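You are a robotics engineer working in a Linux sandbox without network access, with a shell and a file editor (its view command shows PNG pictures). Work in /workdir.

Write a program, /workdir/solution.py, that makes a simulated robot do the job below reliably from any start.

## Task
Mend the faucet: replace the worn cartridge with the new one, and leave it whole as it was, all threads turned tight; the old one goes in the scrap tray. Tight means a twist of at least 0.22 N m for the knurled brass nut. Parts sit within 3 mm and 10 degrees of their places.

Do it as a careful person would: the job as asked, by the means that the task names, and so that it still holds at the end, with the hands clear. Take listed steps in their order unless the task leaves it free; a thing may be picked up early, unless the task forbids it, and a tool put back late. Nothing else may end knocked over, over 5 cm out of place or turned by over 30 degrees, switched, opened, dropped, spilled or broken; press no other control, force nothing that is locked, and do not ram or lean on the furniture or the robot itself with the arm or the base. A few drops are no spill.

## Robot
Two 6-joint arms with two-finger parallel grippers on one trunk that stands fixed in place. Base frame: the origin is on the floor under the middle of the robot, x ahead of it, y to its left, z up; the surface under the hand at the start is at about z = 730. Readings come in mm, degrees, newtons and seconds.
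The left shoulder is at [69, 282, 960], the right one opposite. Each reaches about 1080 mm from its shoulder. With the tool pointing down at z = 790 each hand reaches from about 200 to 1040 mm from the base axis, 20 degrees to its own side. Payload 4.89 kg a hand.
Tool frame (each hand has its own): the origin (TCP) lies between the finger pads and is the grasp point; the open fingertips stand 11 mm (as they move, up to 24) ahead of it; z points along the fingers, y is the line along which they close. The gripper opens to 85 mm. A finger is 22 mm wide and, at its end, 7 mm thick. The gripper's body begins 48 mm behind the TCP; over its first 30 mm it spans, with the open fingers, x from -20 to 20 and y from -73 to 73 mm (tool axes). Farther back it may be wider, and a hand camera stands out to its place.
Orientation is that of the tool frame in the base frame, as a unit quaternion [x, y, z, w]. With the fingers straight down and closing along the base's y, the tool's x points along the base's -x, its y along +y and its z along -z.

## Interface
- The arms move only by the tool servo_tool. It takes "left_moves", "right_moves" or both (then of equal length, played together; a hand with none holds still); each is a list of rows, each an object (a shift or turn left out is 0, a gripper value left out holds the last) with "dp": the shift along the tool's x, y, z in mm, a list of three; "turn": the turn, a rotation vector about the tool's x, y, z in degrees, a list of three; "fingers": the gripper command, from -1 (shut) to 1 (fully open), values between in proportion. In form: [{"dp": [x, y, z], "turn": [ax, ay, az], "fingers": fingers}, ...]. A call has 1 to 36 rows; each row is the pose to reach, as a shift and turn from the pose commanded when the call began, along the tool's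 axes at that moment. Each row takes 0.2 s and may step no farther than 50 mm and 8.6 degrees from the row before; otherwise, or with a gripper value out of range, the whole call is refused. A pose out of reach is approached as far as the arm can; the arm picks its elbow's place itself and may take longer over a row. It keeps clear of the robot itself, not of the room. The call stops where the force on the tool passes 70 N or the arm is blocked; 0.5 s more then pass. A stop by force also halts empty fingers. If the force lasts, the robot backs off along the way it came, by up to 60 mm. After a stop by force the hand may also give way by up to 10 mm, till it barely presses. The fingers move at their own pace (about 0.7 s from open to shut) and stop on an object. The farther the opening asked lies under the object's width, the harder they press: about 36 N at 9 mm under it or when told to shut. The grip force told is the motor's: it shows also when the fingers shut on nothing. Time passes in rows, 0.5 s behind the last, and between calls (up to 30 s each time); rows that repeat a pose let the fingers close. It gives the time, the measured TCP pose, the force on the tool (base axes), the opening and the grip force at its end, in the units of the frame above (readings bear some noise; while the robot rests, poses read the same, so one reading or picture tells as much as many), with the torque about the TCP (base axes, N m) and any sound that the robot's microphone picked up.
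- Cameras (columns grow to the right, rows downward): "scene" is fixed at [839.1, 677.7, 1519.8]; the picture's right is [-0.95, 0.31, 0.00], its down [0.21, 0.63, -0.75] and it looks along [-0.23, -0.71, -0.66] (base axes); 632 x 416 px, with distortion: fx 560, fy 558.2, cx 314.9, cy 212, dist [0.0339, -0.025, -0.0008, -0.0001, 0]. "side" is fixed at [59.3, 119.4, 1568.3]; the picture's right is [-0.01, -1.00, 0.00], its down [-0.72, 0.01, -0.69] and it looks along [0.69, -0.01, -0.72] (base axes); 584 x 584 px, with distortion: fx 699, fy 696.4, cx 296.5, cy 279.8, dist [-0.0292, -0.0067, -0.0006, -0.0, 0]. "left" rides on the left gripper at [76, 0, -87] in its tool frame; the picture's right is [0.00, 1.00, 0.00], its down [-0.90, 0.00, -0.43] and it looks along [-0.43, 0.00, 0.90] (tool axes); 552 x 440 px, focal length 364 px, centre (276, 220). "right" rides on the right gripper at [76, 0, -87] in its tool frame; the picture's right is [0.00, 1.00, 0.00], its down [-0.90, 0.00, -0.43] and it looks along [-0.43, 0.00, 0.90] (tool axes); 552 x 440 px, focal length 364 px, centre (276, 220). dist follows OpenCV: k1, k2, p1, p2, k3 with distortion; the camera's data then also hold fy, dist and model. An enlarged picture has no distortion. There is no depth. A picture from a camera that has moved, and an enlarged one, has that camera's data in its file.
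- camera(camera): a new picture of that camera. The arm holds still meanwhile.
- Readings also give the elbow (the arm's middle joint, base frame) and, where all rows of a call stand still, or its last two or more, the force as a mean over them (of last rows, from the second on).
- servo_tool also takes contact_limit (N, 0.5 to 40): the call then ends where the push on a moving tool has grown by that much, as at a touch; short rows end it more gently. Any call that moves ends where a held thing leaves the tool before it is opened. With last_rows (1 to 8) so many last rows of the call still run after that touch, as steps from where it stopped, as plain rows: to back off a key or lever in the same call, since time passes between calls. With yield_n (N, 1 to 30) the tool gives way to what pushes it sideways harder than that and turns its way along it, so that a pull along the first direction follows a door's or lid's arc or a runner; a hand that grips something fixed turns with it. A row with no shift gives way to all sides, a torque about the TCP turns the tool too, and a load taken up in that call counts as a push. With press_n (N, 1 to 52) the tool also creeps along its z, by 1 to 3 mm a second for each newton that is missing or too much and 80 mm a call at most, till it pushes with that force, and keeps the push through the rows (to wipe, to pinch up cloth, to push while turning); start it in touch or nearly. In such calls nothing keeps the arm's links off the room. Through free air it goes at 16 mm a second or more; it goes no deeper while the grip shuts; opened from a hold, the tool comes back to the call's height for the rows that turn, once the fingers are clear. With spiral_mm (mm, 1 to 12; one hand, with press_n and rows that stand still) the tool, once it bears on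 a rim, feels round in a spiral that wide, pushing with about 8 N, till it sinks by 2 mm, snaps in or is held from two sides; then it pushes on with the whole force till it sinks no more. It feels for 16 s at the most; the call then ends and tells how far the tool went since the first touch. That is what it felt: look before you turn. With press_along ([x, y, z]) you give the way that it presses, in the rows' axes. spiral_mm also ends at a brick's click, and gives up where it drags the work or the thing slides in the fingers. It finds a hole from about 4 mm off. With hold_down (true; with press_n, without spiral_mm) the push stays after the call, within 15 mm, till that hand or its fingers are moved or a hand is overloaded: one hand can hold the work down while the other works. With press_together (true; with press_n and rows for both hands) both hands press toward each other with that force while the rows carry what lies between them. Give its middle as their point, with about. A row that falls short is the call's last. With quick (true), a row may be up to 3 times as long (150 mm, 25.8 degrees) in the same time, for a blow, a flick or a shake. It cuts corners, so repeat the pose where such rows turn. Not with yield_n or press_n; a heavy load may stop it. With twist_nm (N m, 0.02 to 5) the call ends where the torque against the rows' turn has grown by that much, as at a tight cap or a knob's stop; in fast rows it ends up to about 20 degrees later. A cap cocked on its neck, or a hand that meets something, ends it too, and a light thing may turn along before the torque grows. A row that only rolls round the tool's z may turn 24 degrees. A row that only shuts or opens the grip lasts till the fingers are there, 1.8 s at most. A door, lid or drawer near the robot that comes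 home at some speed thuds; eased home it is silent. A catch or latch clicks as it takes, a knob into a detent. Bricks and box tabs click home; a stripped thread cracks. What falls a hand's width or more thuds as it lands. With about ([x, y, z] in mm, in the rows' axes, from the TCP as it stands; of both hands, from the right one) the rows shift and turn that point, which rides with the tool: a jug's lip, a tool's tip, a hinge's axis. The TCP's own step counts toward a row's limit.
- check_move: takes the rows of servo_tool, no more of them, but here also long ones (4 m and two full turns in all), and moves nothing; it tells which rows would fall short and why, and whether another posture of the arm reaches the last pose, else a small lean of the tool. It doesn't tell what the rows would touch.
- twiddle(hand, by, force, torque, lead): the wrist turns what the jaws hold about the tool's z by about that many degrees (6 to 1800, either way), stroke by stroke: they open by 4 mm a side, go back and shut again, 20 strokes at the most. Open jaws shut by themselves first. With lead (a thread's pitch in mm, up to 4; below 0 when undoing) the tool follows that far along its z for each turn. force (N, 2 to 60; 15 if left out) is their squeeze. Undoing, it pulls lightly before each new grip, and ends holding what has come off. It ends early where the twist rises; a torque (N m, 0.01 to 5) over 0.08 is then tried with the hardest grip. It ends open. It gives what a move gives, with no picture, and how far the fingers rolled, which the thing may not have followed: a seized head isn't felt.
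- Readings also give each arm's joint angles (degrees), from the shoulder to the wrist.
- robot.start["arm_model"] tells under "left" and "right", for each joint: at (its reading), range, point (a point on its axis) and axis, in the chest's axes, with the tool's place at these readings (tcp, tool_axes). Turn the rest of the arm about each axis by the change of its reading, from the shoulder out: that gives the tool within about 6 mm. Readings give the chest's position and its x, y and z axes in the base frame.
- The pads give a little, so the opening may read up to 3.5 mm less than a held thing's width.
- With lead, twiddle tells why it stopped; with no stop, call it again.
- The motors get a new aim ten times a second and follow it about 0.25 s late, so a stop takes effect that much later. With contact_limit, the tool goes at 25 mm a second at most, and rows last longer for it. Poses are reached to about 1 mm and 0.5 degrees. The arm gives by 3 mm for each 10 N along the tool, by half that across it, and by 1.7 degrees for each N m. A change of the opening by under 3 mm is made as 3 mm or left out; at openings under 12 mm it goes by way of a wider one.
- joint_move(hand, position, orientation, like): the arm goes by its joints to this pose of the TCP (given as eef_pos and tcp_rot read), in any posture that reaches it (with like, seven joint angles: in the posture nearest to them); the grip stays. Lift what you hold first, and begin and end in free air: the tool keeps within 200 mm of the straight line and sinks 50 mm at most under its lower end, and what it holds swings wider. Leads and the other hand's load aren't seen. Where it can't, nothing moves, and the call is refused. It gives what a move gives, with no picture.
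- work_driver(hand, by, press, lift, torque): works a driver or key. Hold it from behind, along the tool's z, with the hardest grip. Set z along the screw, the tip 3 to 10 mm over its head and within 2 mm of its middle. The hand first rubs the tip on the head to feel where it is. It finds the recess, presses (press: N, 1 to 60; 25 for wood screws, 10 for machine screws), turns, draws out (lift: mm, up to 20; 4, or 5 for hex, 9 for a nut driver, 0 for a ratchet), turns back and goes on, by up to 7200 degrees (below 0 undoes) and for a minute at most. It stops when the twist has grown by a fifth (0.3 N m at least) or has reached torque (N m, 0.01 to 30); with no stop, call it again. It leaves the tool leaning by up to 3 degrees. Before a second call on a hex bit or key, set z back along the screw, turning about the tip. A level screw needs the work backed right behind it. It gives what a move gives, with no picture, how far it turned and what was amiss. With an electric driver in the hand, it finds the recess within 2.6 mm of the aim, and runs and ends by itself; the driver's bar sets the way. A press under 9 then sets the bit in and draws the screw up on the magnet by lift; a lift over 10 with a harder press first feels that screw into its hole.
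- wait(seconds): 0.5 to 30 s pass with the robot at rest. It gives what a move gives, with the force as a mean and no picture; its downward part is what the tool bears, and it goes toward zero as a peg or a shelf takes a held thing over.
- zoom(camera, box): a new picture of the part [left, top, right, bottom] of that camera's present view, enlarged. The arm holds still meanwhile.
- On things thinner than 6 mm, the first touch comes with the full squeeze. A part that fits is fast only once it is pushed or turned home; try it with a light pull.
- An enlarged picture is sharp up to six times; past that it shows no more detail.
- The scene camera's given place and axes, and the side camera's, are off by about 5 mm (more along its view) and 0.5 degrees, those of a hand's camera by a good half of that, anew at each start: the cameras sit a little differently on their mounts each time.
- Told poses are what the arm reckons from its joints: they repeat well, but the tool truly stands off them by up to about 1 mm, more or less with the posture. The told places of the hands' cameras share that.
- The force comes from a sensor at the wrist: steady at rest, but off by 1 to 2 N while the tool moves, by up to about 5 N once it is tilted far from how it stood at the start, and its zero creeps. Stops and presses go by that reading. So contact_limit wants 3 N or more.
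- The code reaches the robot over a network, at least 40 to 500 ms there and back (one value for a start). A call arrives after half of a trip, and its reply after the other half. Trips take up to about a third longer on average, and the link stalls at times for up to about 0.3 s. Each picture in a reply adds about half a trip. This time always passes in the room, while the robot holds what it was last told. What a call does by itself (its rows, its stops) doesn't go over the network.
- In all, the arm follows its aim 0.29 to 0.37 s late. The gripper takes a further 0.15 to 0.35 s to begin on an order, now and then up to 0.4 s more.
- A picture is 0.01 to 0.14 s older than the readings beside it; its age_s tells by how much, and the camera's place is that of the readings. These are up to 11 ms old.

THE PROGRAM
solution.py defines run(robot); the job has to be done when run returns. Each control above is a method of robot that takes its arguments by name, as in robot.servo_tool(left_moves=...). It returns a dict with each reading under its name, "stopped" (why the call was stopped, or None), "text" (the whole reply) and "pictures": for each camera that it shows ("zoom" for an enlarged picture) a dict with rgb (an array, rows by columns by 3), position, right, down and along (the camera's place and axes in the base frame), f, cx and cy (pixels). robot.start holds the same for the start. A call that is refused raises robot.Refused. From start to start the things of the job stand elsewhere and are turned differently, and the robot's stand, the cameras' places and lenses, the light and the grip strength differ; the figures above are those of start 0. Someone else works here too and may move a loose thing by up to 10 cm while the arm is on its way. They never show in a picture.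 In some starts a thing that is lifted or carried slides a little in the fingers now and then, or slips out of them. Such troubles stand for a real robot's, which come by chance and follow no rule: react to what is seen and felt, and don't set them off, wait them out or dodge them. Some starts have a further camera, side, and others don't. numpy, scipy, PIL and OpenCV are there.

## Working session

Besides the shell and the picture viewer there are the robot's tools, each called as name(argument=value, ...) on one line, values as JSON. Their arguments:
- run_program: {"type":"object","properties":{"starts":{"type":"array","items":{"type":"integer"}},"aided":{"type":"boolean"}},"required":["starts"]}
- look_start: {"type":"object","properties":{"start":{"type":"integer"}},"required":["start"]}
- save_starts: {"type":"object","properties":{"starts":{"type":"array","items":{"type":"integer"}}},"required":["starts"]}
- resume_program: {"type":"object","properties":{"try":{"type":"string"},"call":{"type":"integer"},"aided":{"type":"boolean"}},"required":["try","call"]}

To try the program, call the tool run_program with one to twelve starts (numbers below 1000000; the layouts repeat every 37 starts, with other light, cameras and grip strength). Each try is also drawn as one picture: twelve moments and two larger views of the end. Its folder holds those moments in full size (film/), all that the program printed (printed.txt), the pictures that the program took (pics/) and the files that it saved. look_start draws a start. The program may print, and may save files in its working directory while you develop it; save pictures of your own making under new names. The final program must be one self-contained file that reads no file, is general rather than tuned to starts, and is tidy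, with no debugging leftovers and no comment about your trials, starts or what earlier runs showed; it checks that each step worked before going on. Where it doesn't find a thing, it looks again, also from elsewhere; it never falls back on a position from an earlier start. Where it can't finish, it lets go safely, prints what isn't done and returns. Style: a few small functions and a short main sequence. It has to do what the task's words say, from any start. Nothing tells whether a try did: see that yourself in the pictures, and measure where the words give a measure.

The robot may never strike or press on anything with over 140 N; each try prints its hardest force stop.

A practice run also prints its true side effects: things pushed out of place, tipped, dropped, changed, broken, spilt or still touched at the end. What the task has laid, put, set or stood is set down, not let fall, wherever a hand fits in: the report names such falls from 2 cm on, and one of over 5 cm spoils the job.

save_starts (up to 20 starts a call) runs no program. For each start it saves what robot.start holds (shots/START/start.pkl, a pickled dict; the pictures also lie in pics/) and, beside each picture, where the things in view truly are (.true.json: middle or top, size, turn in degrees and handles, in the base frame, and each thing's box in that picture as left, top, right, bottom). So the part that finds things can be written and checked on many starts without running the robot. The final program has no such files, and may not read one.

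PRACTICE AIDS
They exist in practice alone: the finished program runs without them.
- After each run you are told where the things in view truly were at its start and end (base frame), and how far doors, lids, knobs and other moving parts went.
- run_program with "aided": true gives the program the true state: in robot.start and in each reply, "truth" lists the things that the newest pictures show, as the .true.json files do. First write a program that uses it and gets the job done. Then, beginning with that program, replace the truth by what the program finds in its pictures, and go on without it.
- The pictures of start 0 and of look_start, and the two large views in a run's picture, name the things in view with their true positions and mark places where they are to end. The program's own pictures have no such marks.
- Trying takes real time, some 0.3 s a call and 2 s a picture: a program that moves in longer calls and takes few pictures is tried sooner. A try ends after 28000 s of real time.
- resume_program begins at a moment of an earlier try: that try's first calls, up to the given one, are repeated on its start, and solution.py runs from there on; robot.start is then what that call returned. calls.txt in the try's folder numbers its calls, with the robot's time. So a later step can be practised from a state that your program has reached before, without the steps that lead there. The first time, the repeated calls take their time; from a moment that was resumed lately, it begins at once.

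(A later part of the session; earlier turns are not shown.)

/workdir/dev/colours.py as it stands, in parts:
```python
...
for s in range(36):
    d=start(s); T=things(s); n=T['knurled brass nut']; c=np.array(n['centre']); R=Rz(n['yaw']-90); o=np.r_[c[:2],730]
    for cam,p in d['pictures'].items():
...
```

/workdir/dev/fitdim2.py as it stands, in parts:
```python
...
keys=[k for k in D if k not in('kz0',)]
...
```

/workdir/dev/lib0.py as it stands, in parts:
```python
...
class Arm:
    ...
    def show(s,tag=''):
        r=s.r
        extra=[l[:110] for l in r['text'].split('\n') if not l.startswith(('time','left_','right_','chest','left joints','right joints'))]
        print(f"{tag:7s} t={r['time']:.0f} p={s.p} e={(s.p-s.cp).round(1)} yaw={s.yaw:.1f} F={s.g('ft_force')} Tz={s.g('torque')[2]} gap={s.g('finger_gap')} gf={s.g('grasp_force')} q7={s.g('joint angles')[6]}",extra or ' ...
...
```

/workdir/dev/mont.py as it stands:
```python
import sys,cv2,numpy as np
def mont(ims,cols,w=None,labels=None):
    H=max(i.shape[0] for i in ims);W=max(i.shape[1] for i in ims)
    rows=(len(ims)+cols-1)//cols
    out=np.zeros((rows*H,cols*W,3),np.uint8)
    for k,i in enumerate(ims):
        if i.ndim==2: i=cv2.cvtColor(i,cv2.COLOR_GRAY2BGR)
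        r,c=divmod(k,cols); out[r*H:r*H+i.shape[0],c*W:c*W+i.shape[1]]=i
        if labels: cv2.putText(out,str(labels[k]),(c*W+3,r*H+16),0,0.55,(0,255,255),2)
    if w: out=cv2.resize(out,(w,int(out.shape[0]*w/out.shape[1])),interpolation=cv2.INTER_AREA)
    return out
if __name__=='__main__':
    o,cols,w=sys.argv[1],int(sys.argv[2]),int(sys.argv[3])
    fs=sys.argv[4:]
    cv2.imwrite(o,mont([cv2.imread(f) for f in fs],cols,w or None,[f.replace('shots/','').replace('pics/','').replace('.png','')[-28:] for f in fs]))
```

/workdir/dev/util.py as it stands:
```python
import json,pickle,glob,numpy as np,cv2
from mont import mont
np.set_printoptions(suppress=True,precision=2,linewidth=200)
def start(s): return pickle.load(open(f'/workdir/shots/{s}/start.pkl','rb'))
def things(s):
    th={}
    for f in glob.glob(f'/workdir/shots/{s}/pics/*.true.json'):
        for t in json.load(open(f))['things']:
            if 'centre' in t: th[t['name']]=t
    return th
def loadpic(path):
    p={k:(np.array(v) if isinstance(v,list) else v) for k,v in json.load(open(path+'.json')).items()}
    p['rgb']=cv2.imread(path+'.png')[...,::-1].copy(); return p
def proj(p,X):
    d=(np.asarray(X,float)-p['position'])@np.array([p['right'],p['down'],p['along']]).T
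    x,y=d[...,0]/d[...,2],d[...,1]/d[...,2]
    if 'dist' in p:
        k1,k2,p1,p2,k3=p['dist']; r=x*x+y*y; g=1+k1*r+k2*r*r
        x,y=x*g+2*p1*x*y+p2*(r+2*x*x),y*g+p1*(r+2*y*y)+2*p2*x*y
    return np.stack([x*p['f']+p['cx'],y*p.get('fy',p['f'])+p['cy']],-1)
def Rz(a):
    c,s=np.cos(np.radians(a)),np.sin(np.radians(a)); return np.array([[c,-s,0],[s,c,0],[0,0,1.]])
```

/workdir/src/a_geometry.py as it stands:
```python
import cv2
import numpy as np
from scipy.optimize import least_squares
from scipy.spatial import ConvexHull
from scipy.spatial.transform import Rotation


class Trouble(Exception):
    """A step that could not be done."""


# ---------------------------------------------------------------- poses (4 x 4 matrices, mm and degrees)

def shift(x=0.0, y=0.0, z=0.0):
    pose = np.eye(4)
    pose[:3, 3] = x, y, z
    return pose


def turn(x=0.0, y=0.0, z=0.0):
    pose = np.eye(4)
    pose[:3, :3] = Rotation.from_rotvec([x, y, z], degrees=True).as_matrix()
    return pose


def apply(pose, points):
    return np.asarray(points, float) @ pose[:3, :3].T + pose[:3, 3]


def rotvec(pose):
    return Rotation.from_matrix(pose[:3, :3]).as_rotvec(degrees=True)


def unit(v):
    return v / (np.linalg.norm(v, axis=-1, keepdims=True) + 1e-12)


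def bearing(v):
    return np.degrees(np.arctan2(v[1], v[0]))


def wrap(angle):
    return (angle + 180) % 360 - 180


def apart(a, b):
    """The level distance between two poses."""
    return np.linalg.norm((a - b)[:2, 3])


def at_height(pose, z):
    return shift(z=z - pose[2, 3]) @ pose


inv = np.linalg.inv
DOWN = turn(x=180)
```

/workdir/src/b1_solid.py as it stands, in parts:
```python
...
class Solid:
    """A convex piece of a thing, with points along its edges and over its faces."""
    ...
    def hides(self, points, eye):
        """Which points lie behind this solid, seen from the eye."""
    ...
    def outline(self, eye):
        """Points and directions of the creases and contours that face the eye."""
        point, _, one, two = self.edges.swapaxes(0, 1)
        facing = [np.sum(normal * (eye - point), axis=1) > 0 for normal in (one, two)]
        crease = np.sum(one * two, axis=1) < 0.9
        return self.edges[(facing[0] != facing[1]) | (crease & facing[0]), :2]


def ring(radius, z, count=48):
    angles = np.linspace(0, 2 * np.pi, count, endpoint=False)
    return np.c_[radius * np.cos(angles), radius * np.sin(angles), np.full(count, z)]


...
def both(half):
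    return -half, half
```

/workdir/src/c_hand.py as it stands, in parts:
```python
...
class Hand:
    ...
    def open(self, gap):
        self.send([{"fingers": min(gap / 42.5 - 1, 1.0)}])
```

View /workdir/dev/m1.png

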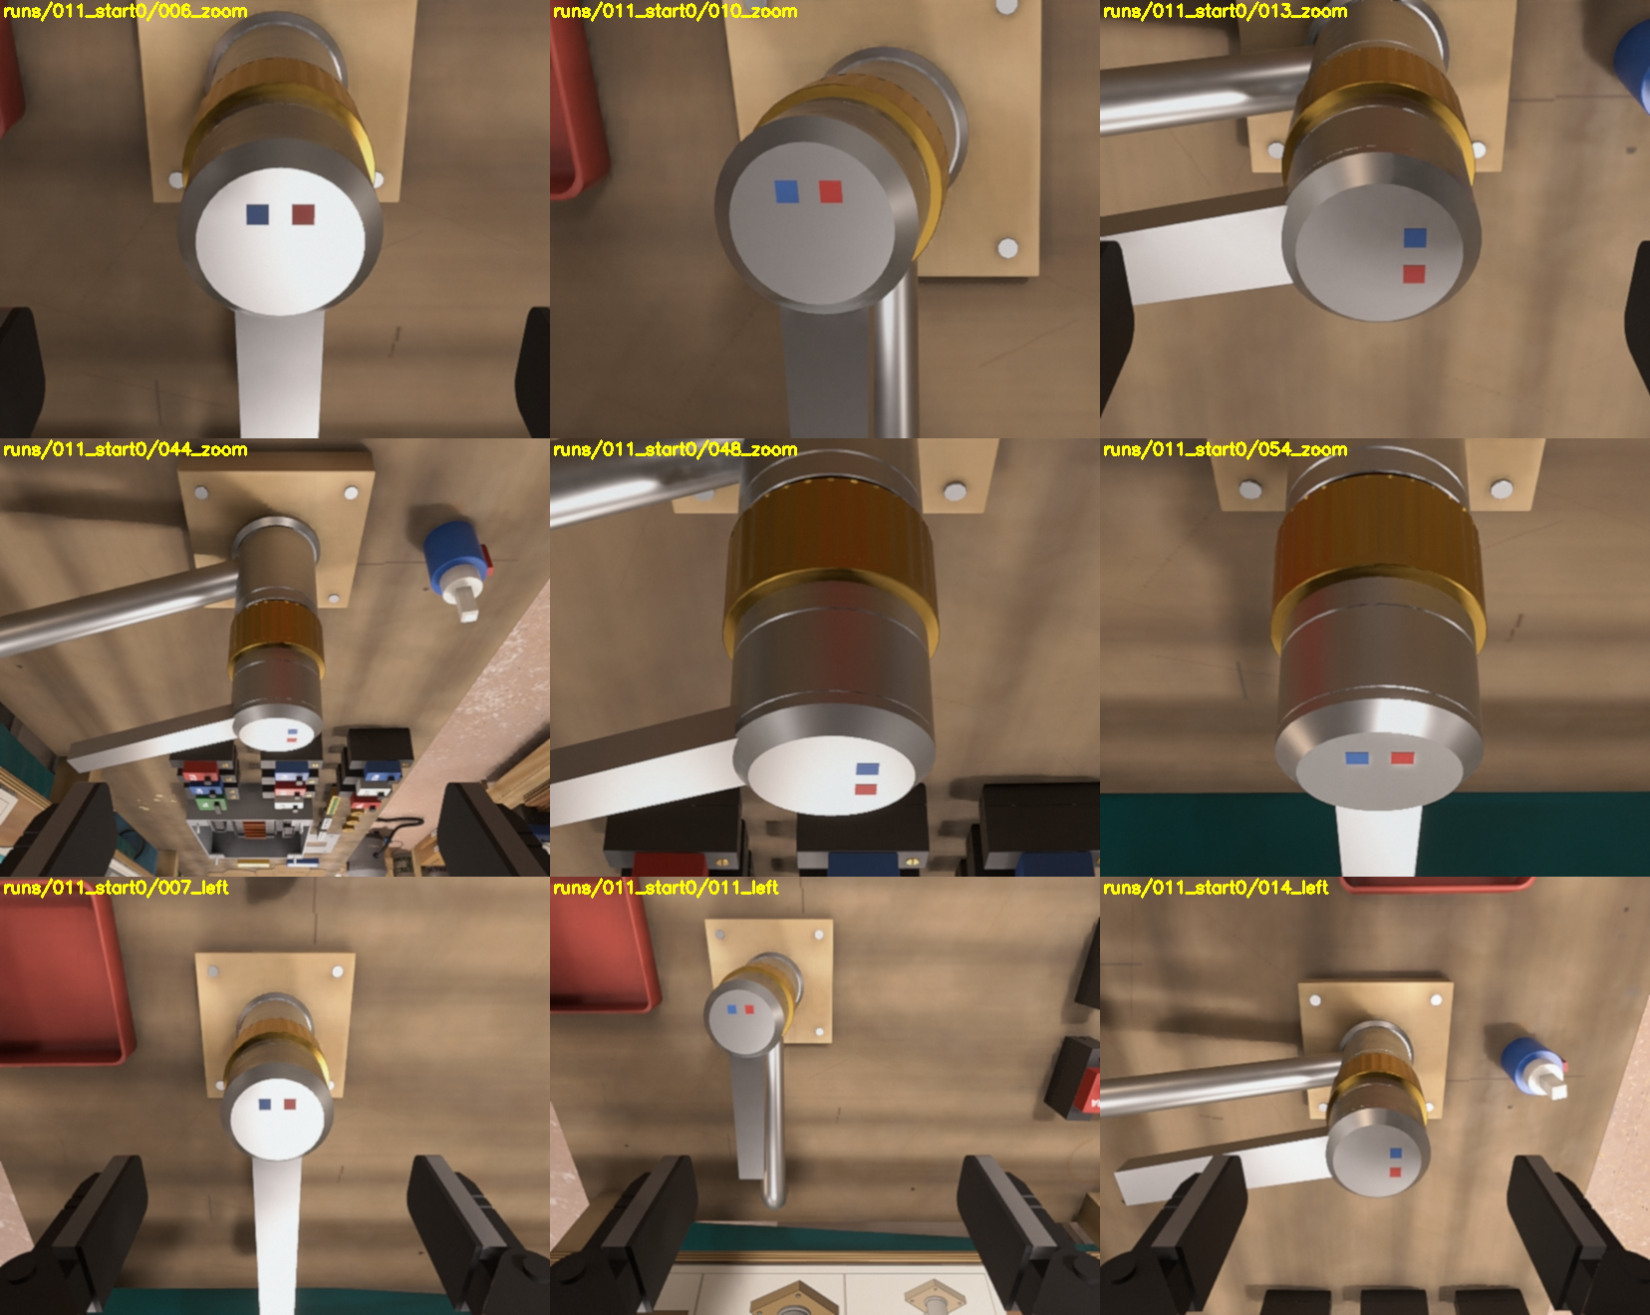

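```bash
cd /workdir; sed -n 1,40p dev/fitdim.py | cut -c1-260; cd dev; timeout 500 python3 fitdim2.py | tail -5; python3 - <<'E'
from util import *
s=start(0)
print(s['pictures'].keys()); print({k:(v if k!='rgb' else v.shape) for k,v in s['pictures']['scene'].items()})
E
```

```text
import sys
from util import loadpic,mont,pickle,glob
exec(open('../src/a_geometry.py').read()); exec(open('../src/b1_solid.py').read())
np.set_printoptions(suppress=True,precision=2,linewidth=200)
D=dict(cR=17.5,cH=36,colR=12,colH=48,st=4.5,stH=68.5,kx=20.5,ky=3.5,kz0=14,kz1=35,
 nR=27,nH=28,nz=87,hz=116,hR=24,hH=35,hr=19,hT=40,sx=10,sy=5,sh=2.5,lw0=10,lw1=7,lz0=37,lz1=55,lx=-100,lt=7,pl=50,pH=16,sc=39,sr=4,bR=24,fR=29,fz=19)
def models(d):
    g=type('G',(),d)
    cart=[Solid('blue',ring(g.cR,0),ring(g.cR,g.cH)),Solid('white',ring(g.colR,g.cH),ring(g.colR,g.colH)),
      Solid('white',box(both(g.st),both(g.st),(g.colH,g.stH))),Solid('red',box((17,g.kx),both(g.ky),(g.kz0,g.kz1)))]
    z=g.hz
    fau=[Solid('brass',ring(g.nR,g.nz),ring(g.nR,g.nz+g.nH)),
      Solid('metal',ring(g.hR,z),ring(g.hR,z+g.hH),ring(g.hr,z+g.hT)),
      Solid('blue',box((g.sx-g.sh,g.sx+g.sh),(g.sy-g.sh,g.sy+g.sh),(z+g.hT,z+g.hT+0.05))),
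      Solid('red',box((g.sx-g.sh,g.sx+g.sh),(-g.sy-g.sh,-g.sy+g.sh),(z+g.hT,z+g.hT+0.05))),
      Solid('metal',box([-20],both(g.lw0),(z+g.lz0-g.lt,z+g.lz0)),box([g.lx],both(g.lw1),(z+g.lz1-g.lt,z+g.lz1))),
      Solid('wood',box(both(g.pl),both(g.pl),(0,g.pH))),
      Solid('metal',ring(g.bR,g.pH),ring(g.bR,g.nz-1))]
    fau+=[Solid('metal',ring(g.sr,g.pH,16)+[a,b,0],ring(g.sr,g.pH+1,16)+[a,b,0]) for a in both(g.sc) for b in both(g.sc)]
    return fau,cart
def campose(p):
    M=np.eye(4); M[:3]=np.array([p['right'],p['down'],p['along'],p['position']]).T; return M
def pr(p,M,X):
    d=apply(inv(M),X); return d[:,:2]/d[:,2:]*p['f']+[p['cx'],p['cy']]
def outl(model,eye):
    E=np.vstack([s.outline(eye) for s in model])
    hid=np.zeros(len(E),bool)
    for s in model: hid|=s.hides(E[:,0],eye)
    return E[~hid]
if __name__=='__main__':
    run='../runs/011_start0'; L=pickle.load(open(run+'/log.pkl','rb')); fs=sorted(glob.glob(run+'/pics/*.png'))[4:]
    F=shift(685.7,106.2,730)@turn(z=135); C=shift(605,197,730)@turn(z=-211)
    fau,cart=models(D); ims=[]
    for k in (0,4,16,17,19,20):
        p=loadpic(fs[k][:-4]); M=campose(p); im=cv2.resize(p['rgb'][...,::-1],None,fx=1.2,fy=1.2)
        for m,P in ((fau,F),(cart,C)):
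            E=outl(m,apply(inv(P),M[:3,3]))
            for u in pr(p,M,apply(P,E[:,0]))*1.2: cv2.circle(im,(int(u[0]),int(u[1])),1,(0,255,0),-1)
        ims.append(im)
    cv2.imwrite('m1.png',mont(ims,3))
0.6 19833 0.12316356572879011
0.5 19288 0.12039195338516503
{'cR': 17.4, 'cH': 36.0, 'colR': 12.0, 'colH': 47.8, 'st': 4.5, 'stH': 68.9, 'kx': 20.7, 'ky': 3.5, 'kz1': 35.1, 'nR': 26.8, 'nH': 28.6, 'nz': 87.1, 'hz': 116.4, 'hR': 24.0, 'hH': 32.6, 'hr': 19.0, 'hT': 37.7, 'sx': 8.0, 'sy': 5.0, 'sh': 2.5, 'lw0': 11.0, 'lw1': 8.0, 'lz0': 33.2, 'lz1': 54.5, 'lx': -99.7, 'lt': 8.9, 'pl': 54.7, 'pH': 18.7, 'sc': 43.3, 'sr': 3.5, 'bR': 24.8, 'fR': 29.0, 'fz': 19.0}
[[-1.14  0.03  4.85 -0.24  0.21  0.01  1.09 -0.55  0.14  2.03 -1.7   0.1 ]
 [-4.44  1.36  3.04 -0.1   0.24  0.11  0.74  0.05 -0.05 -0.34 -0.55 -0.43]]
dict_keys(['scene', 'right', 'left', 'side'])
{'position': array([ 839.1,  677.7, 1519.8]), 'right': array([-0.95,  0.31,  0.  ]), 'down': array([ 0.21,  0.63, -0.75]), 'along': array([-0.23, -0.71, -0.66]), 'f': 560.0, 'cx': 314.9, 'cy': 212.0, 'fy': 558.2, 'dist': array([ 0.03, -0.03, -0.  , -0.  ,  0.  ]), 'model': 'radial', 'age_s': 0.066, 'rgb': (416, 632, 3)}
```

```bash
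cd /workdir; ls runs/00[4-9]_start0/pics runs/010_start0/pics | grep -v json | tr '\n' ' '
```

```text
runs/004_start0/pics: 000_left.png 000_right.png 000_scene.png 000_side.png 006_left.png 007_zoom.png 010_left.png 013_left.png 030_left.png 031_zoom.png 032_zoom.png  runs/005_start0/pics: 000_left.png 000_right.png 000_scene.png 000_side.png 040_left.png 044_left.png 046_left.png 049_left.png 050_zoom.png  runs/006_start0/pics: 053_left.png 056_left.png 059_left.png 060_zoom.png 061_zoom.png 070_left.png 073_left.png 074_zoom.png 075_zoom.png 077_left.png  runs/007_start0/pics: 081_left.png 089_left.png 090_zoom.png 093_zoom.png 098_left.png 101_zoom.png 102_zoom.png 106_left.png 110_left.png 113_left.png 116_left.png 123_left.png 127_left.png  runs/008_start0/pics: 134_left.png 139_left.png 141_left.png 144_left.png 151_left.png 158_left.png 164_left.png 167_left.png  runs/009_start0/pics: 177_left.png 180_left.png 182_left.png 184_left.png 187_left.png 189_left.png 191_left.png 193_left.png 195_left.png 197_left.png 199_left.png 201_left.png 208_left.png  runs/010_start0/pics: 135_left.png 141_left.png 147_left.png 154_left.png 160_left.png 239_left.png 249_left.png 252_left.png 254_left.png 270_left.png 
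```

```bash
cd /workdir; python3 dev/mont.py dev/m1.png 4 1800 runs/004_start0/pics/010_left.png runs/004_start0/pics/030_left.png runs/005_start0/pics/044_left.png runs/005_start0/pics/050_zoom.png runs/006_start0/pics/056_left.png runs/006_start0/pics/070_left.png runs/006_start0/pics/073_left.png runs/007_start0/pics/089_left.png runs/007_start0/pics/098_left.png runs/007_start0/pics/110_left.png runs/007_start0/pics/116_left.png runs/007_start0/pics/127_left.png runs/008_start0/pics/141_left.png runs/008_start0/pics/158_left.png runs/009_start0/pics/180_left.png runs/010_start0/pics/249_left.png
```

```text
(no output)
```

View /workdir/dev/m1.png

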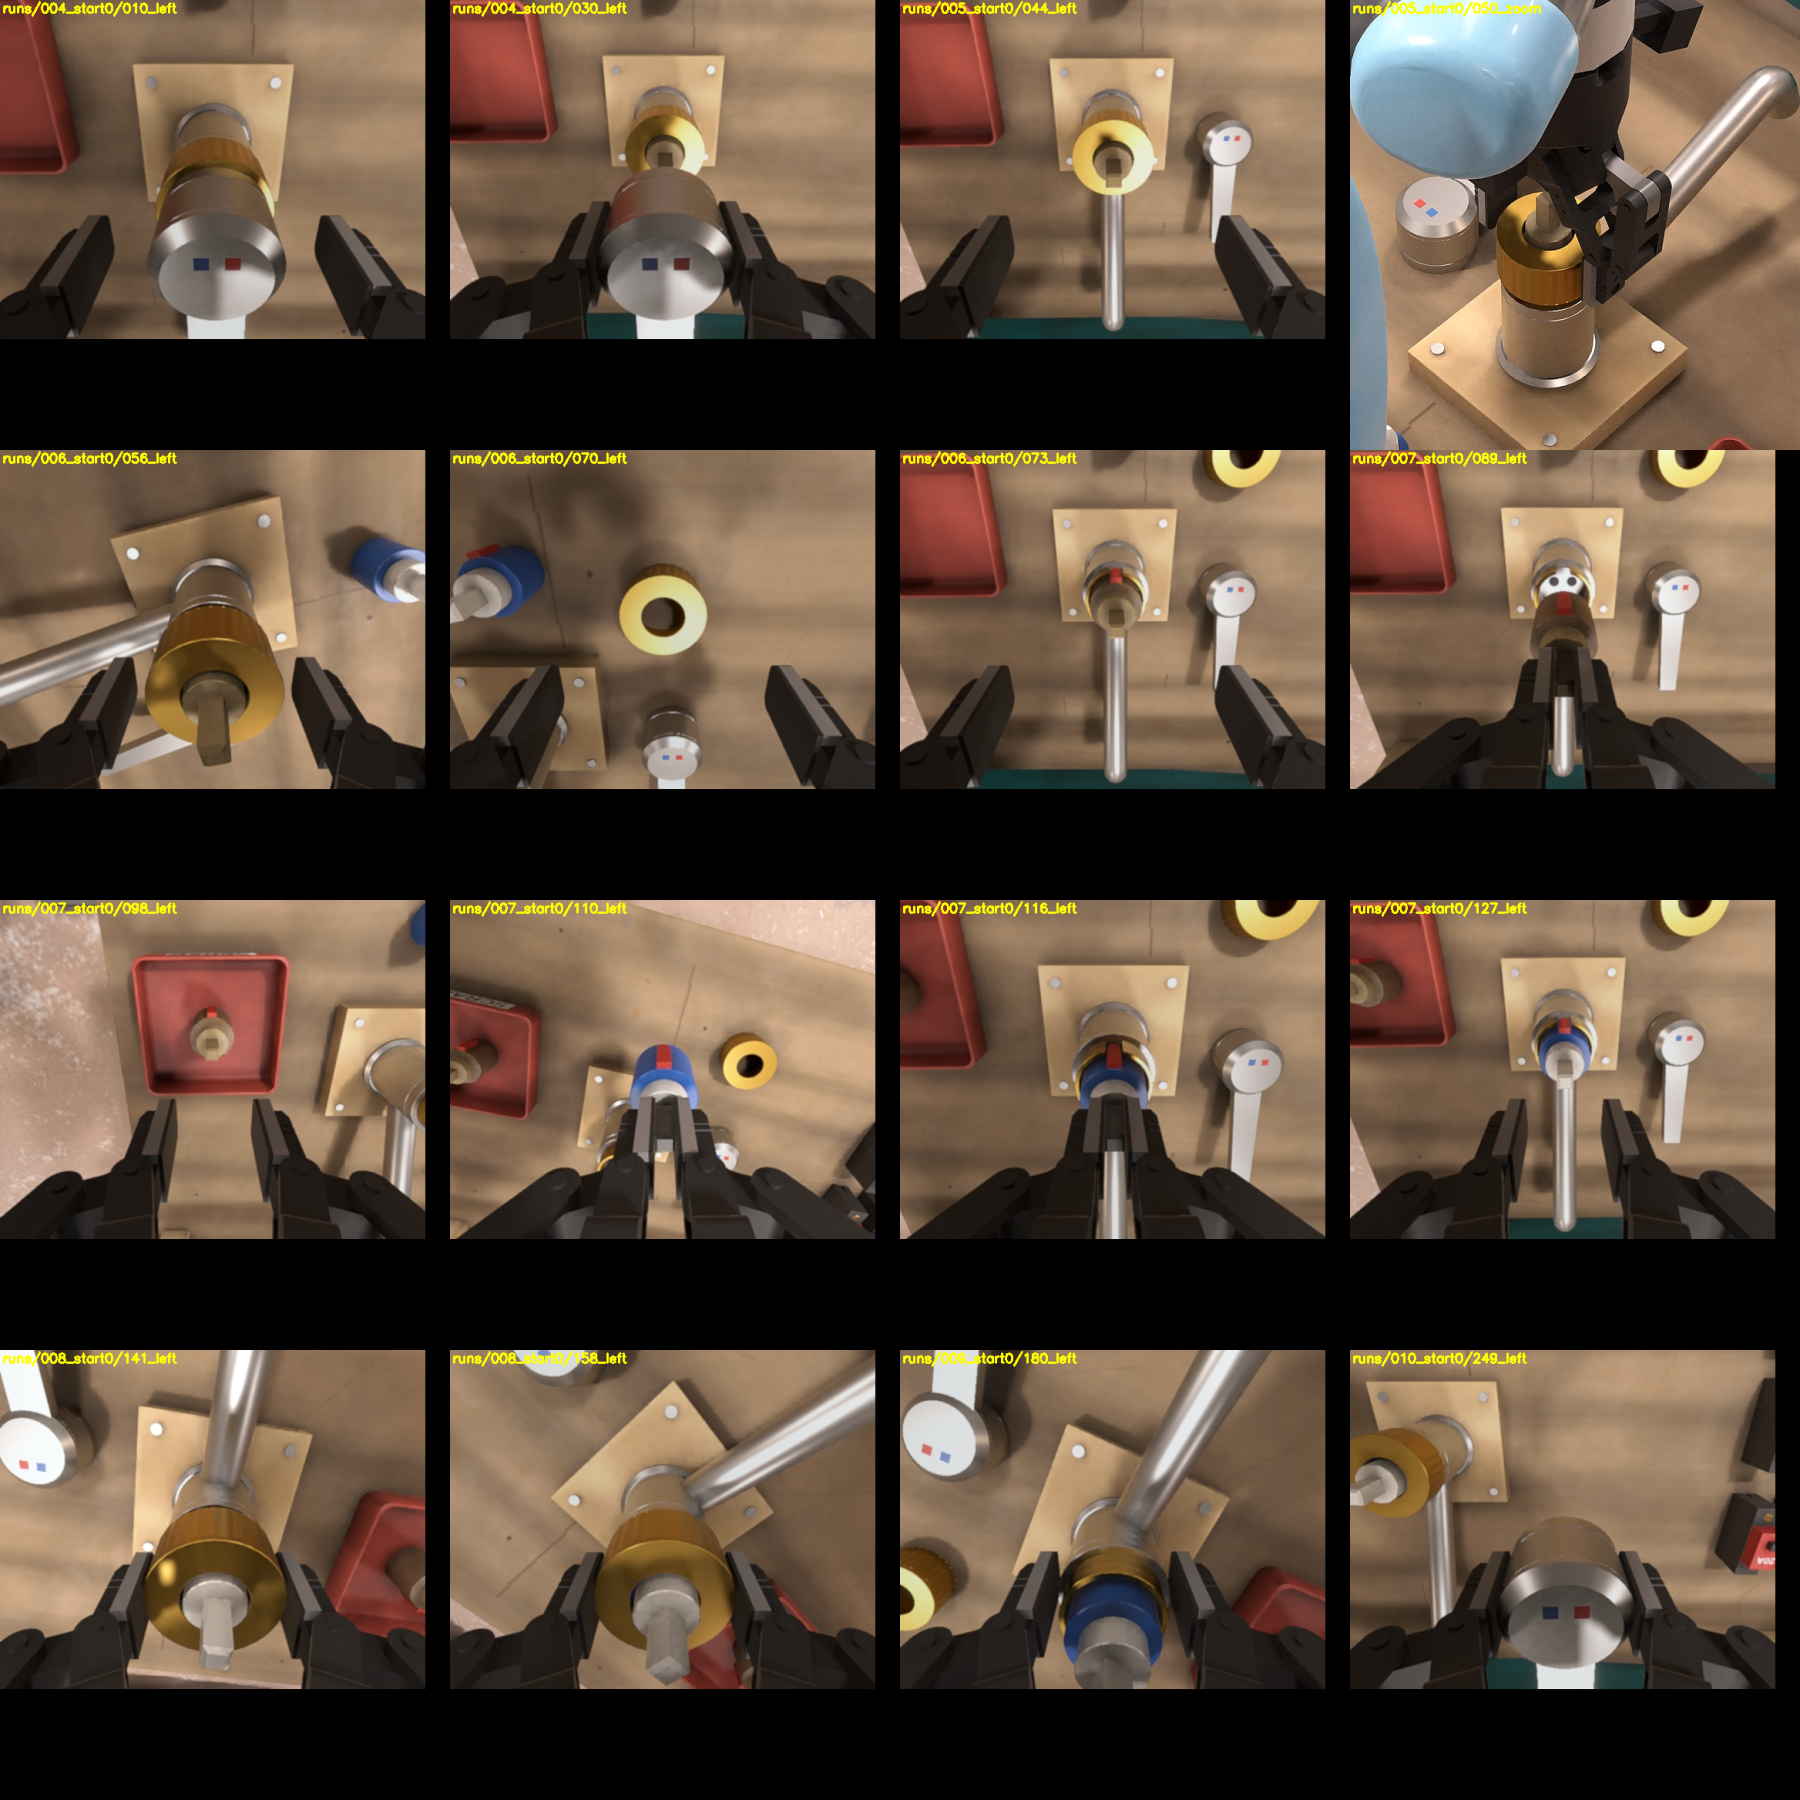

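```bash
cd /workdir; cat > src/b2_parts.py <<'E'


# ---------------------------------------------------------------- the things, each with its origin under its middle
# z is up; x points to the faucet's front, where the slot for the cartridge's key is.

TABLE = 730


def cartridge(body, stem):
    return [Solid(body, ring(16, 0), ring(17.5, 1.5), ring(17.5, 36)),
            Solid(stem, ring(12, 36), ring(12, 48)),
            Solid(stem, box(both(4.5), both(4.5), (48, 69))),
            Solid("red", box((17, 20.5), both(3.5), (14, 35)), [(17, 0, 10), (20.5, 0, 10)])]


NEW, WORN = cartridge("blue", "pale"), cartridge(None, None)
NUT = [Solid("brass", ring(27, 0), ring(27, 28.5)), Solid(None, ring(13.5, 28.5), ring(13.5, 28.6))]
HANDLE = [Solid(None, ring(24, 0), ring(24, 32.6), ring(19, 37.7)),
          Solid("pale", box([-20], both(11), (24.3, 33.2)), box([-100], both(8), (45.6, 54.5))),
          Solid("blue", box((5.5, 10.5), (2.5, 7.5), (37.7, 37.8))),
          Solid("red", box((5.5, 10.5), (-7.5, -2.5), (37.7, 37.8)))]
BODY = [Solid(None, box(both(54.8), both(54.8), (0, 18.5))),
        Solid(None, ring(24.8, 18.5), ring(24.8, 86)),
        Solid(None, *[apply(shift(x, 0, z) @ turn(y=108), ring(11, 0, 16)) for x, z in ((-24, 44), (-178, 96))]),
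        *[Solid("pale", ring(3.5, 18.5, 16) + corner, ring(3.5, 19.5, 16) + corner)
          for corner in box(both(43.3), both(43.3), [0])]]
TRAY = [Solid("red", box(both(55), both(55), (0, 4))),
        *[Solid("red", apply(turn(z=a), box((55, 57), both(52), [0])), apply(turn(z=a), box((57, 60), both(55), [30])))
          for a in (0, 90, 180, 270)]]
SEAT = {"cartridge": 76, "nut": 87, "handle": 116.4}


def raised(solids, z):
    return [Solid(solid.paint, solid.corners + (0, 0, z)) for solid in solids]


FAUCET = BODY + raised(NUT, SEAT["nut"]) + raised(HANDLE, SEAT["handle"])
E
cat > src/b3_vision.py <<'E'


# ---------------------------------------------------------------- seeing

def ramp(value, low, high):
    return np.clip((value - low) / (high - low), 0, 1)


def sample(image, pixels):
    u, v = pixels.reshape(-1, pixels.shape[-2], 2).astype("f4").transpose(2, 0, 1)
    return cv2.remap(image, u, v, cv2.INTER_LINEAR).reshape(pixels.shape[:-1] + image.shape[2:])


class View:
    """A picture with its camera, as maps of edges and paints. `screens` are (solids, pose) that may hide things."""

    def __init__(self, picture, mount=np.eye(4), screens=()):
        rgb, self.f, self.screens = picture["rgb"], picture["f"], list(screens)
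        self.centre = np.array([picture["cx"], picture["cy"]]) - 0.5
        if "dist" in picture:
            lens, plain = (np.array([[self.f, 0, self.centre[0]], [0, fy, self.centre[1]], [0, 0, 1]])
                           for fy in (picture["fy"], self.f))
            rgb = cv2.undistort(rgb, lens, np.array(picture["dist"]), None, plain)
        self.size = np.array(rgb.shape[1::-1])
        self.pose = np.eye(4)
        self.pose[:3] = np.column_stack([picture[key] for key in ("right", "down", "along", "position")])
        self.pose = self.pose @ mount
        smooth = cv2.GaussianBlur(rgb.astype("f4"), (0, 0), 0.9)
        warm, green = -np.diff(np.log(smooth + 8)).transpose(2, 0, 1)
        self.paints = {"red": ramp(warm - 0.6 * green, 0.2, 0.35), "blue": ramp(-warm - green, 0.05, 0.35),
                       "brass": ramp(green - 0.5 * warm, 0.25, 0.4)}
        tint = np.median(warm + green)
        self.paints["pale"] = ramp(tint - warm - green, 0.04, 0.16) * (1 - self.paints["blue"]) * ramp(smooth[..., 1], 50, 80)
        dy, dx = np.gradient(np.log(smooth + 30), axis=(0, 1))
        self.slope = np.dstack([dx, dy])
        spin = np.dstack([np.sum(dx * dx - dy * dy, axis=2), np.sum(2 * dx * dy, axis=2)])
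        self.grain = spin / (np.sum(dx * dx + dy * dy, axis=2, keepdims=True) + 0.025 ** 2)

    def project(self, points, mount=np.eye(4)):
        local = apply(inv(self.pose @ mount), points)
        return self.centre + self.f * local[..., :2] / np.maximum(local[..., 2:], 1)

    def scale(self, point):
        """Pixels to the millimetre at that point."""
        return self.f / max(apply(inv(self.pose), point)[2], 50)

    def ground(self, pixel, z):
        ray = self.pose[:3, :3] @ np.r_[(pixel - self.centre) / self.f, 1]
        return self.pose[:3, 3] + ray * (z - self.pose[2, 3]) / min(ray[2], -0.01)

    def shows(self, points, solids=(), pose=np.eye(4)):
        """Which points of a thing at this pose are in the picture and not hidden."""
        points = apply(pose, points)
        pixels = self.project(points)
        seen = np.all((pixels > 3) & (pixels < self.size - 4), axis=1)
        for pieces, place in [(solids, pose), *self.screens]:
            local, eye = apply(inv(place), points), apply(inv(place), self.pose[:3, 3])
            for piece in pieces:
                seen[seen] = ~piece.hides(local[seen], eye)
        return seen

    def edges(self, solids, pose, most):
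        """Points on the thing's visible edges, their pixels, and the edges' normals in the picture."""
        edges = np.vstack([solid.outline(apply(inv(pose), self.pose[:3, 3])) for solid in solids])
        edges = edges[::len(edges) // most + 1]
        points, ways = edges[self.shows(edges[:, 0], solids, pose)].swapaxes(0, 1)
        pixels = self.project(apply(pose, points))
        return points, pixels, unit(self.project(apply(pose, points + 0.1 * ways)) - pixels)[:, ::-1] * (1, -1)

    def patches(self, solids, pose):
        """The pixels where each of the thing's paints should show."""
        for paint in self.paints:
            skin = [solid.skin for solid in solids if solid.paint == paint]
            if skin:
                skin = np.vstack(skin)[::len(skin)]
                skin = skin[self.shows(skin, solids, pose)]
                if len(skin) > 5:
                    yield paint, self.project(apply(pose, skin))

    def blobs(self, paint, z, least, most):
        """Places at height z of the patches of this paint whose area in square millimetres is in the range."""
        _, _, stats, middles = cv2.connectedComponentsWithStats((self.paints[paint] > 0.5).astype("u1"))
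        places = [self.ground(middle, z) for middle in middles[1:]]
        return [place for place, area in zip(places, stats[1:, 4]) if least < area / self.scale(place) ** 2 < most]


def search(solids, poses, view, radius):
    """Of these poses, each slid by up to `radius` over the table, those that match the picture best, best first."""
    steps = np.linspace(-radius, radius, 15)
    slides = box(steps, steps, [0])
    blur = max(0.6 * (steps[1] - steps[0]) * view.scale(poses[0][:3, 3]), 1)
    grain = cv2.GaussianBlur(view.grain, (0, 0), blur) * max(blur / 1.5, 1) ** 0.5
    found = []
    for pose in poses:
        points, pixels, normals = view.edges(solids, pose, 200)
        if len(points) < 15:
            continue
        middle = apply(pose, points.mean(axis=0))
        moves = (view.project(middle + slides) - view.project(middle))[:, None]
        spin = np.c_[normals[:, 0] ** 2 - normals[:, 1] ** 2, 2 * normals[:, 0] * normals[:, 1]]
        score = np.sum(sample(grain, pixels + moves) * spin, axis=(1, 2)) / (len(points) + 20)
        for paint, patch in view.patches(solids, pose):
            score += 0.2 * (sample(view.paints[paint], patch + moves).mean(axis=1) - 0.4)
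        found.append((score.max(), shift(*slides[score.argmax()]) @ pose))
    return [pose for _, pose in sorted(found, key=lambda item: -item[0])]


def matches(solids, pose, view, reach):
    """For points on the thing's edges, the picture's best edge within `reach` millimetres."""
    points, pixels, normals = view.edges(solids, pose, 600)
    if len(points) < 5:
        return np.zeros((0, 3)), np.zeros((0, 2)), np.zeros((0, 2)), len(points)
    steps = np.linspace(-1, 1, 21)
    line = pixels[:, None] + normals[:, None] * steps[:, None] * max(reach * view.scale(apply(pose, points[0])), 1.8)
    slopes = np.stack([sample(view.slope[..., k:k + 3], line) for k in (0, 3)], axis=-1)
    across = np.linalg.norm(np.einsum("nscd,nd->nsc", slopes, normals), axis=2)
    along = np.linalg.norm(np.einsum("nscd,nd->nsc", slopes, normals[:, ::-1] * (1, -1)), axis=2)
    peak = np.zeros(across.shape, bool)
    peak[:, 1:-1] = (across[:, 1:-1] >= across[:, :-2]) & (across[:, 1:-1] > across[:, 2:])
    worth = np.sqrt(across) * (1 - 0.5 * steps ** 2) * (peak & (across > 0.015) & (across > 1.7 * along))
    good = worth.max(axis=1) > 0
    return points[good], line[good, worth[good].argmax(axis=1)], normals[good], len(points)


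def nudge(values):
    return shift(*values[:3]) @ turn(*values[3:])


def refine(solids, pose, views, play, mount_play=(0,) * 6, reaches=(4, 2.5, 1.5, 1, 0.7)):
    """Fits the thing's edges to the pictures. `play` says how far it may shift and turn, in the base frame's axes."""
    play = np.r_[play, mount_play]
    free, values, total = play > 0, np.zeros(12), np.eye(4)
    place = shift(*pose[:3, 3])

    def unpack(x):
        values[free] = x * play[free]
        return place @ nudge(values[:6]) @ inv(place) @ pose, nudge(values[6:])

    def errors(x):
        fitted, mount = unpack(x)
        return np.concatenate([np.sum((view.project(apply(fitted, points), inv(total) @ mount) - pixels) * normals, axis=1)
                               / max(view.scale(pose[:3, 3]) * reach / 3, 0.6)
                               for view, (points, pixels, normals, _) in zip(views, pairs)] + [x])

    x = np.zeros(free.sum())
    for reach in reaches:
        pairs = [matches(solids, unpack(x)[0], view, reach) for view in views]
        x = least_squares(errors, x, loss="cauchy", max_nfev=5).x
        for view in views:
            view.pose = view.pose @ inv(total) @ unpack(x)[1]
        total = unpack(x)[1]
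    return unpack(x)


def likeness(solids, pose, views):
    """From 0 to 1, how well the pictures bear out the thing at this pose."""
    pairs = [matches(solids, pose, view, 0.8) for view in views]
    edges = sum(len(pair[0]) for pair in pairs) / (sum(pair[3] for pair in pairs) + 20)
    paints = [sample(view.paints[paint], patch).mean() for view in views
              for paint, patch in view.patches(solids, pose) if paint != "pale"]
    return edges * (0.3 + 0.7 * np.mean(paints or [0.7]))
E
cat > dev/tv1.py <<'E'
import sys,time
from util import start,things,mont,loadpic
for f in ('a_geometry','b1_solid','b2_parts','b3_vision'): exec(open(f'../src/{f}.py').read())
np.set_printoptions(suppress=True,precision=2,linewidth=200)
def draw(pic,view,items):
    im=pic['rgb'][...,::-1].copy()
    for solids,pose in items:
        for u in view.edges(solids,pose,2000)[1]: cv2.circle(im,(int(round(u[0])),int(round(u[1]))),0,(0,255,0),-1)
    return im
if __name__=='__main__':
  for s in map(int,sys.argv[1:]):
    S=start(s); T=things(s); n=T['knurled brass nut']; F=shift(*n['centre'][:2],730)@turn(z=n['yaw']-90)
    t0=time.time(); out=[]
    for name,p in S['pictures'].items():
        v=View(p)
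        for c in v.blobs('brass',830,150,6000):
            if not(200<c[0]<1100 and abs(c[1])<800): continue
            ps=search(FAUCET,[shift(*c[:2],730)@turn(z=a) for a in range(0,360,12)],v,28)
            for P in ps[:2]:
                P,_=refine(FAUCET,P,[v],(10,10,5,0,0,8))
                out.append((likeness(FAUCET,P,[v]),name,apart(P,F),wrap(bearing(P[:,0])-bearing(F[:,0]))))
    out.sort(reverse=True)
    good=[o for o in out if o[2]<20 and abs(o[3])<8]; bad=[o for o in out if o not in good]
    g={}
    for o in good: g.setdefault(o[1],o)
    print(s,len(out)//2,f'{time.time()-t0:.1f}s','GOOD',[f'{o[0]:.2f} {o[1]} {o[2]:.0f} {o[3]:.0f}' for o in g.values()],'BAD',[f'{o[0]:.2f} {o[1]} {o[2]:.0f} {o[3]:.0f}' for o in bad[:2]],flush=True)
E
cd dev; (python3 tv1.py $(seq 0 17) > o1.txt 2>&1 &  python3 tv1.py $(seq 18 35) > o2.txt 2>&1; wait); cat o1.txt o2.txt
```

```text
0 16 4.2s GOOD ['0.57 right 3 0', '0.57 left 3 -1', '0.52 side 12 -0', '0.48 scene 2 -0'] BAD ['0.38 right 4 9', '0.36 left 2 8']
1 19 5.0s GOOD ['0.55 left 4 3', '0.51 scene 4 1', '0.42 right 1 -2', '0.38 side 9 0'] BAD ['0.25 right 561 -6', '0.22 side 604 150']
2 14 3.7s GOOD ['0.57 left 4 -0', '0.49 scene 13 0', '0.37 side 4 0'] BAD ['0.38 left 3 -12', '0.33 scene 9 15']
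3 28 7.3s GOOD ['0.56 scene 4 -0', '0.26 side 16 -0'] BAD ['0.39 scene 3 9', '0.25 right 765 21']
4 20 5.5s GOOD ['0.47 right 2 3', '0.46 scene 12 -0', '0.35 side 19 1'] BAD ['0.67 left 6 -90', '0.65 left 6 91']
5 14 4.2s GOOD ['0.47 scene 2 0', '0.32 side 2 -3'] BAD ['0.28 right 584 -149', '0.23 side 696 8']
6 12 3.5s GOOD ['0.65 left 4 -0', '0.50 side 4 -0', '0.35 scene 9 0'] BAD ['0.43 left 3 -11', '0.35 side 4 -11']
7 11 3.1s GOOD ['0.60 right 10 0', '0.57 side 1 -0', '0.33 scene 10 0', '0.20 left 4 0'] BAD ['0.41 side 5 10', '0.31 right 9 -180']
8 16 4.5s GOOD ['0.73 right 1 -0', '0.45 scene 5 0', '0.45 left 4 -4', '0.38 side 10 -0'] BAD ['0.50 left 2 -90', '0.30 side 26 7']
9 12 3.1s GOOD ['0.66 left 0 0', '0.39 scene 9 -1', '0.32 side 8 0'] BAD ['0.46 left 4 9', '0.26 right 488 -169']
10 15 3.8s GOOD ['0.60 right 2 0', '0.48 left 1 0', '0.42 scene 10 0', '0.33 side 9 -0'] BAD ['0.37 left 4 10', '0.33 right 3 -15']
11 16 4.1s GOOD ['0.66 left 3 -0', '0.55 scene 14 -0', '0.53 right 6 1', '0.32 side 15 -0'] BAD ['0.66 right 6 90', '0.64 left 3 -90']
12 4 1.2s GOOD ['0.34 side 7 0', '0.28 scene 16 7'] BAD ['0.29 scene 13 -180', '0.23 scene 270 153']
13 18 4.3s GOOD ['0.57 side 9 0', '0.50 right 2 -1', '0.40 scene 4 1'] BAD ['0.41 right 2 9', '0.39 side 8 9']
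14 13 3.3s GOOD ['0.60 left 3 -2', '0.49 scene 6 1', '0.48 side 8 4', '0.34 right 4 5'] BAD ['0.22 side 831 -151', '0.21 side 805 -161']
15 19 4.9s GOOD ['0.70 right 4 0', '0.37 side 6 -0', '0.36 scene 7 -0'] BAD ['0.47 right 4 -15', '0.31 right 395 36']
16 16 3.9s GOOD ['0.73 left 0 -0', '0.62 scene 18 -1', '0.34 side 4 0'] BAD ['0.56 right 1 91', '0.48 right 1 -179']
17 22 5.8s GOOD ['0.70 right 5 0', '0.65 left 4 0', '0.53 scene 2 0', '0.31 side 17 -0'] BAD ['0.37 scene 3 8', '0.26 side 2 -174']
18 19 4.9s GOOD ['0.69 left 7 -0', '0.58 scene 8 -0', '0.42 side 4 -0'] BAD ['0.72 left 7 -90', '0.43 scene 9 9']
19 12 3.0s GOOD ['0.57 side 5 -0', '0.45 right 2 0', '0.41 scene 15 -1'] BAD ['0.40 side 4 10', '0.34 right 7 9']
20 10 2.7s GOOD ['0.42 side 6 -1', '0.41 scene 14 6', '0.25 right 5 6'] BAD ['0.34 scene 424 -79', '0.27 right 2 91']
21 17 4.5s GOOD ['0.64 scene 12 -0', '0.39 side 13 0', '0.38 left 6 -6'] BAD ['0.26 scene 501 54', '0.22 scene 498 66']
22 19 4.9s GOOD ['0.52 left 4 0', '0.52 scene 8 -0', '0.48 right 7 -3', '0.34 side 19 1'] BAD ['0.59 right 2 90', '0.37 scene 4 9']
23 21 5.8s GOOD ['0.65 scene 6 -0', '0.63 left 4 0', '0.50 side 4 0', '0.49 right 1 0'] BAD ['0.39 scene 5 -17', '0.33 right 4 11']
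24 16 4.6s GOOD ['0.71 left 3 -1', '0.68 right 3 0', '0.49 scene 3 0', '0.34 side 11 1'] BAD ['0.37 right 2 -14', '0.20 scene 468 -26']
25 18 5.4s GOOD ['0.56 scene 6 -1', '0.50 left 5 6', '0.42 side 14 -0', '0.36 right 6 -6'] BAD ['0.23 scene 654 173', '0.21 side 484 -6']
26 16 4.6s GOOD ['0.70 right 0 -0', '0.39 scene 6 -0', '0.32 side 8 0'] BAD ['0.45 right 4 9', '0.27 scene 3 10']
27 15 4.0s GOOD ['0.47 scene 9 -1', '0.42 left 8 4', '0.34 right 6 6', '0.33 side 11 0'] BAD ['0.57 left 4 -90', '0.29 right 551 -16']
28 17 4.5s GOOD ['0.63 right 3 0', '0.57 scene 6 -1', '0.52 side 5 -1', '0.17 left 2 -3'] BAD ['0.43 side 17 8', '0.27 left 219 -79']
29 23 5.9s GOOD ['0.74 right 3 -0', '0.70 left 3 0', '0.35 scene 2 -0', '0.34 side 8 -0'] BAD ['0.65 left 3 -90', '0.41 right 4 -14']
30 29 6.9s GOOD ['0.63 left 4 -0', '0.61 right 5 0', '0.52 scene 3 1', '0.50 side 2 0'] BAD ['0.34 side 10 11', '0.33 right 5 180']
31 21 5.5s GOOD ['0.71 left 5 0', '0.63 right 0 0', '0.51 scene 5 1', '0.34 side 8 -0'] BAD ['0.33 scene 9 11', '0.29 right 3 92']
32 16 4.0s GOOD ['0.51 left 4 -1', '0.48 scene 7 4', '0.44 side 6 -0', '0.43 right 2 -5'] BAD ['0.50 left 5 90', '0.23 side 514 29']
33 16 4.3s GOOD ['0.66 left 2 0', '0.54 right 4 -0', '0.48 scene 13 -0', '0.32 side 8 -0'] BAD ['0.33 right 7 -14', '0.21 left 254 -25']
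34 12 3.0s GOOD ['0.32 right 4 -5', '0.31 scene 4 1'] BAD ['0.34 side 23 1', '0.32 side 23 -4']
35 13 3.4s GOOD ['0.33 side 13 -1', '0.32 scene 14 0', '0.29 left 6 -0', '0.23 right 4 0'] BAD ['0.30 scene 13 -89', '0.23 scene 278 40']
```

```bash
cd /workdir; python3 dev/mont.py dev/m1.png 3 1800 $(for s in 12 20 34 35 7 6; do ls shots/$s/pics/*scene.png; done)
```

```text
(no output)
```

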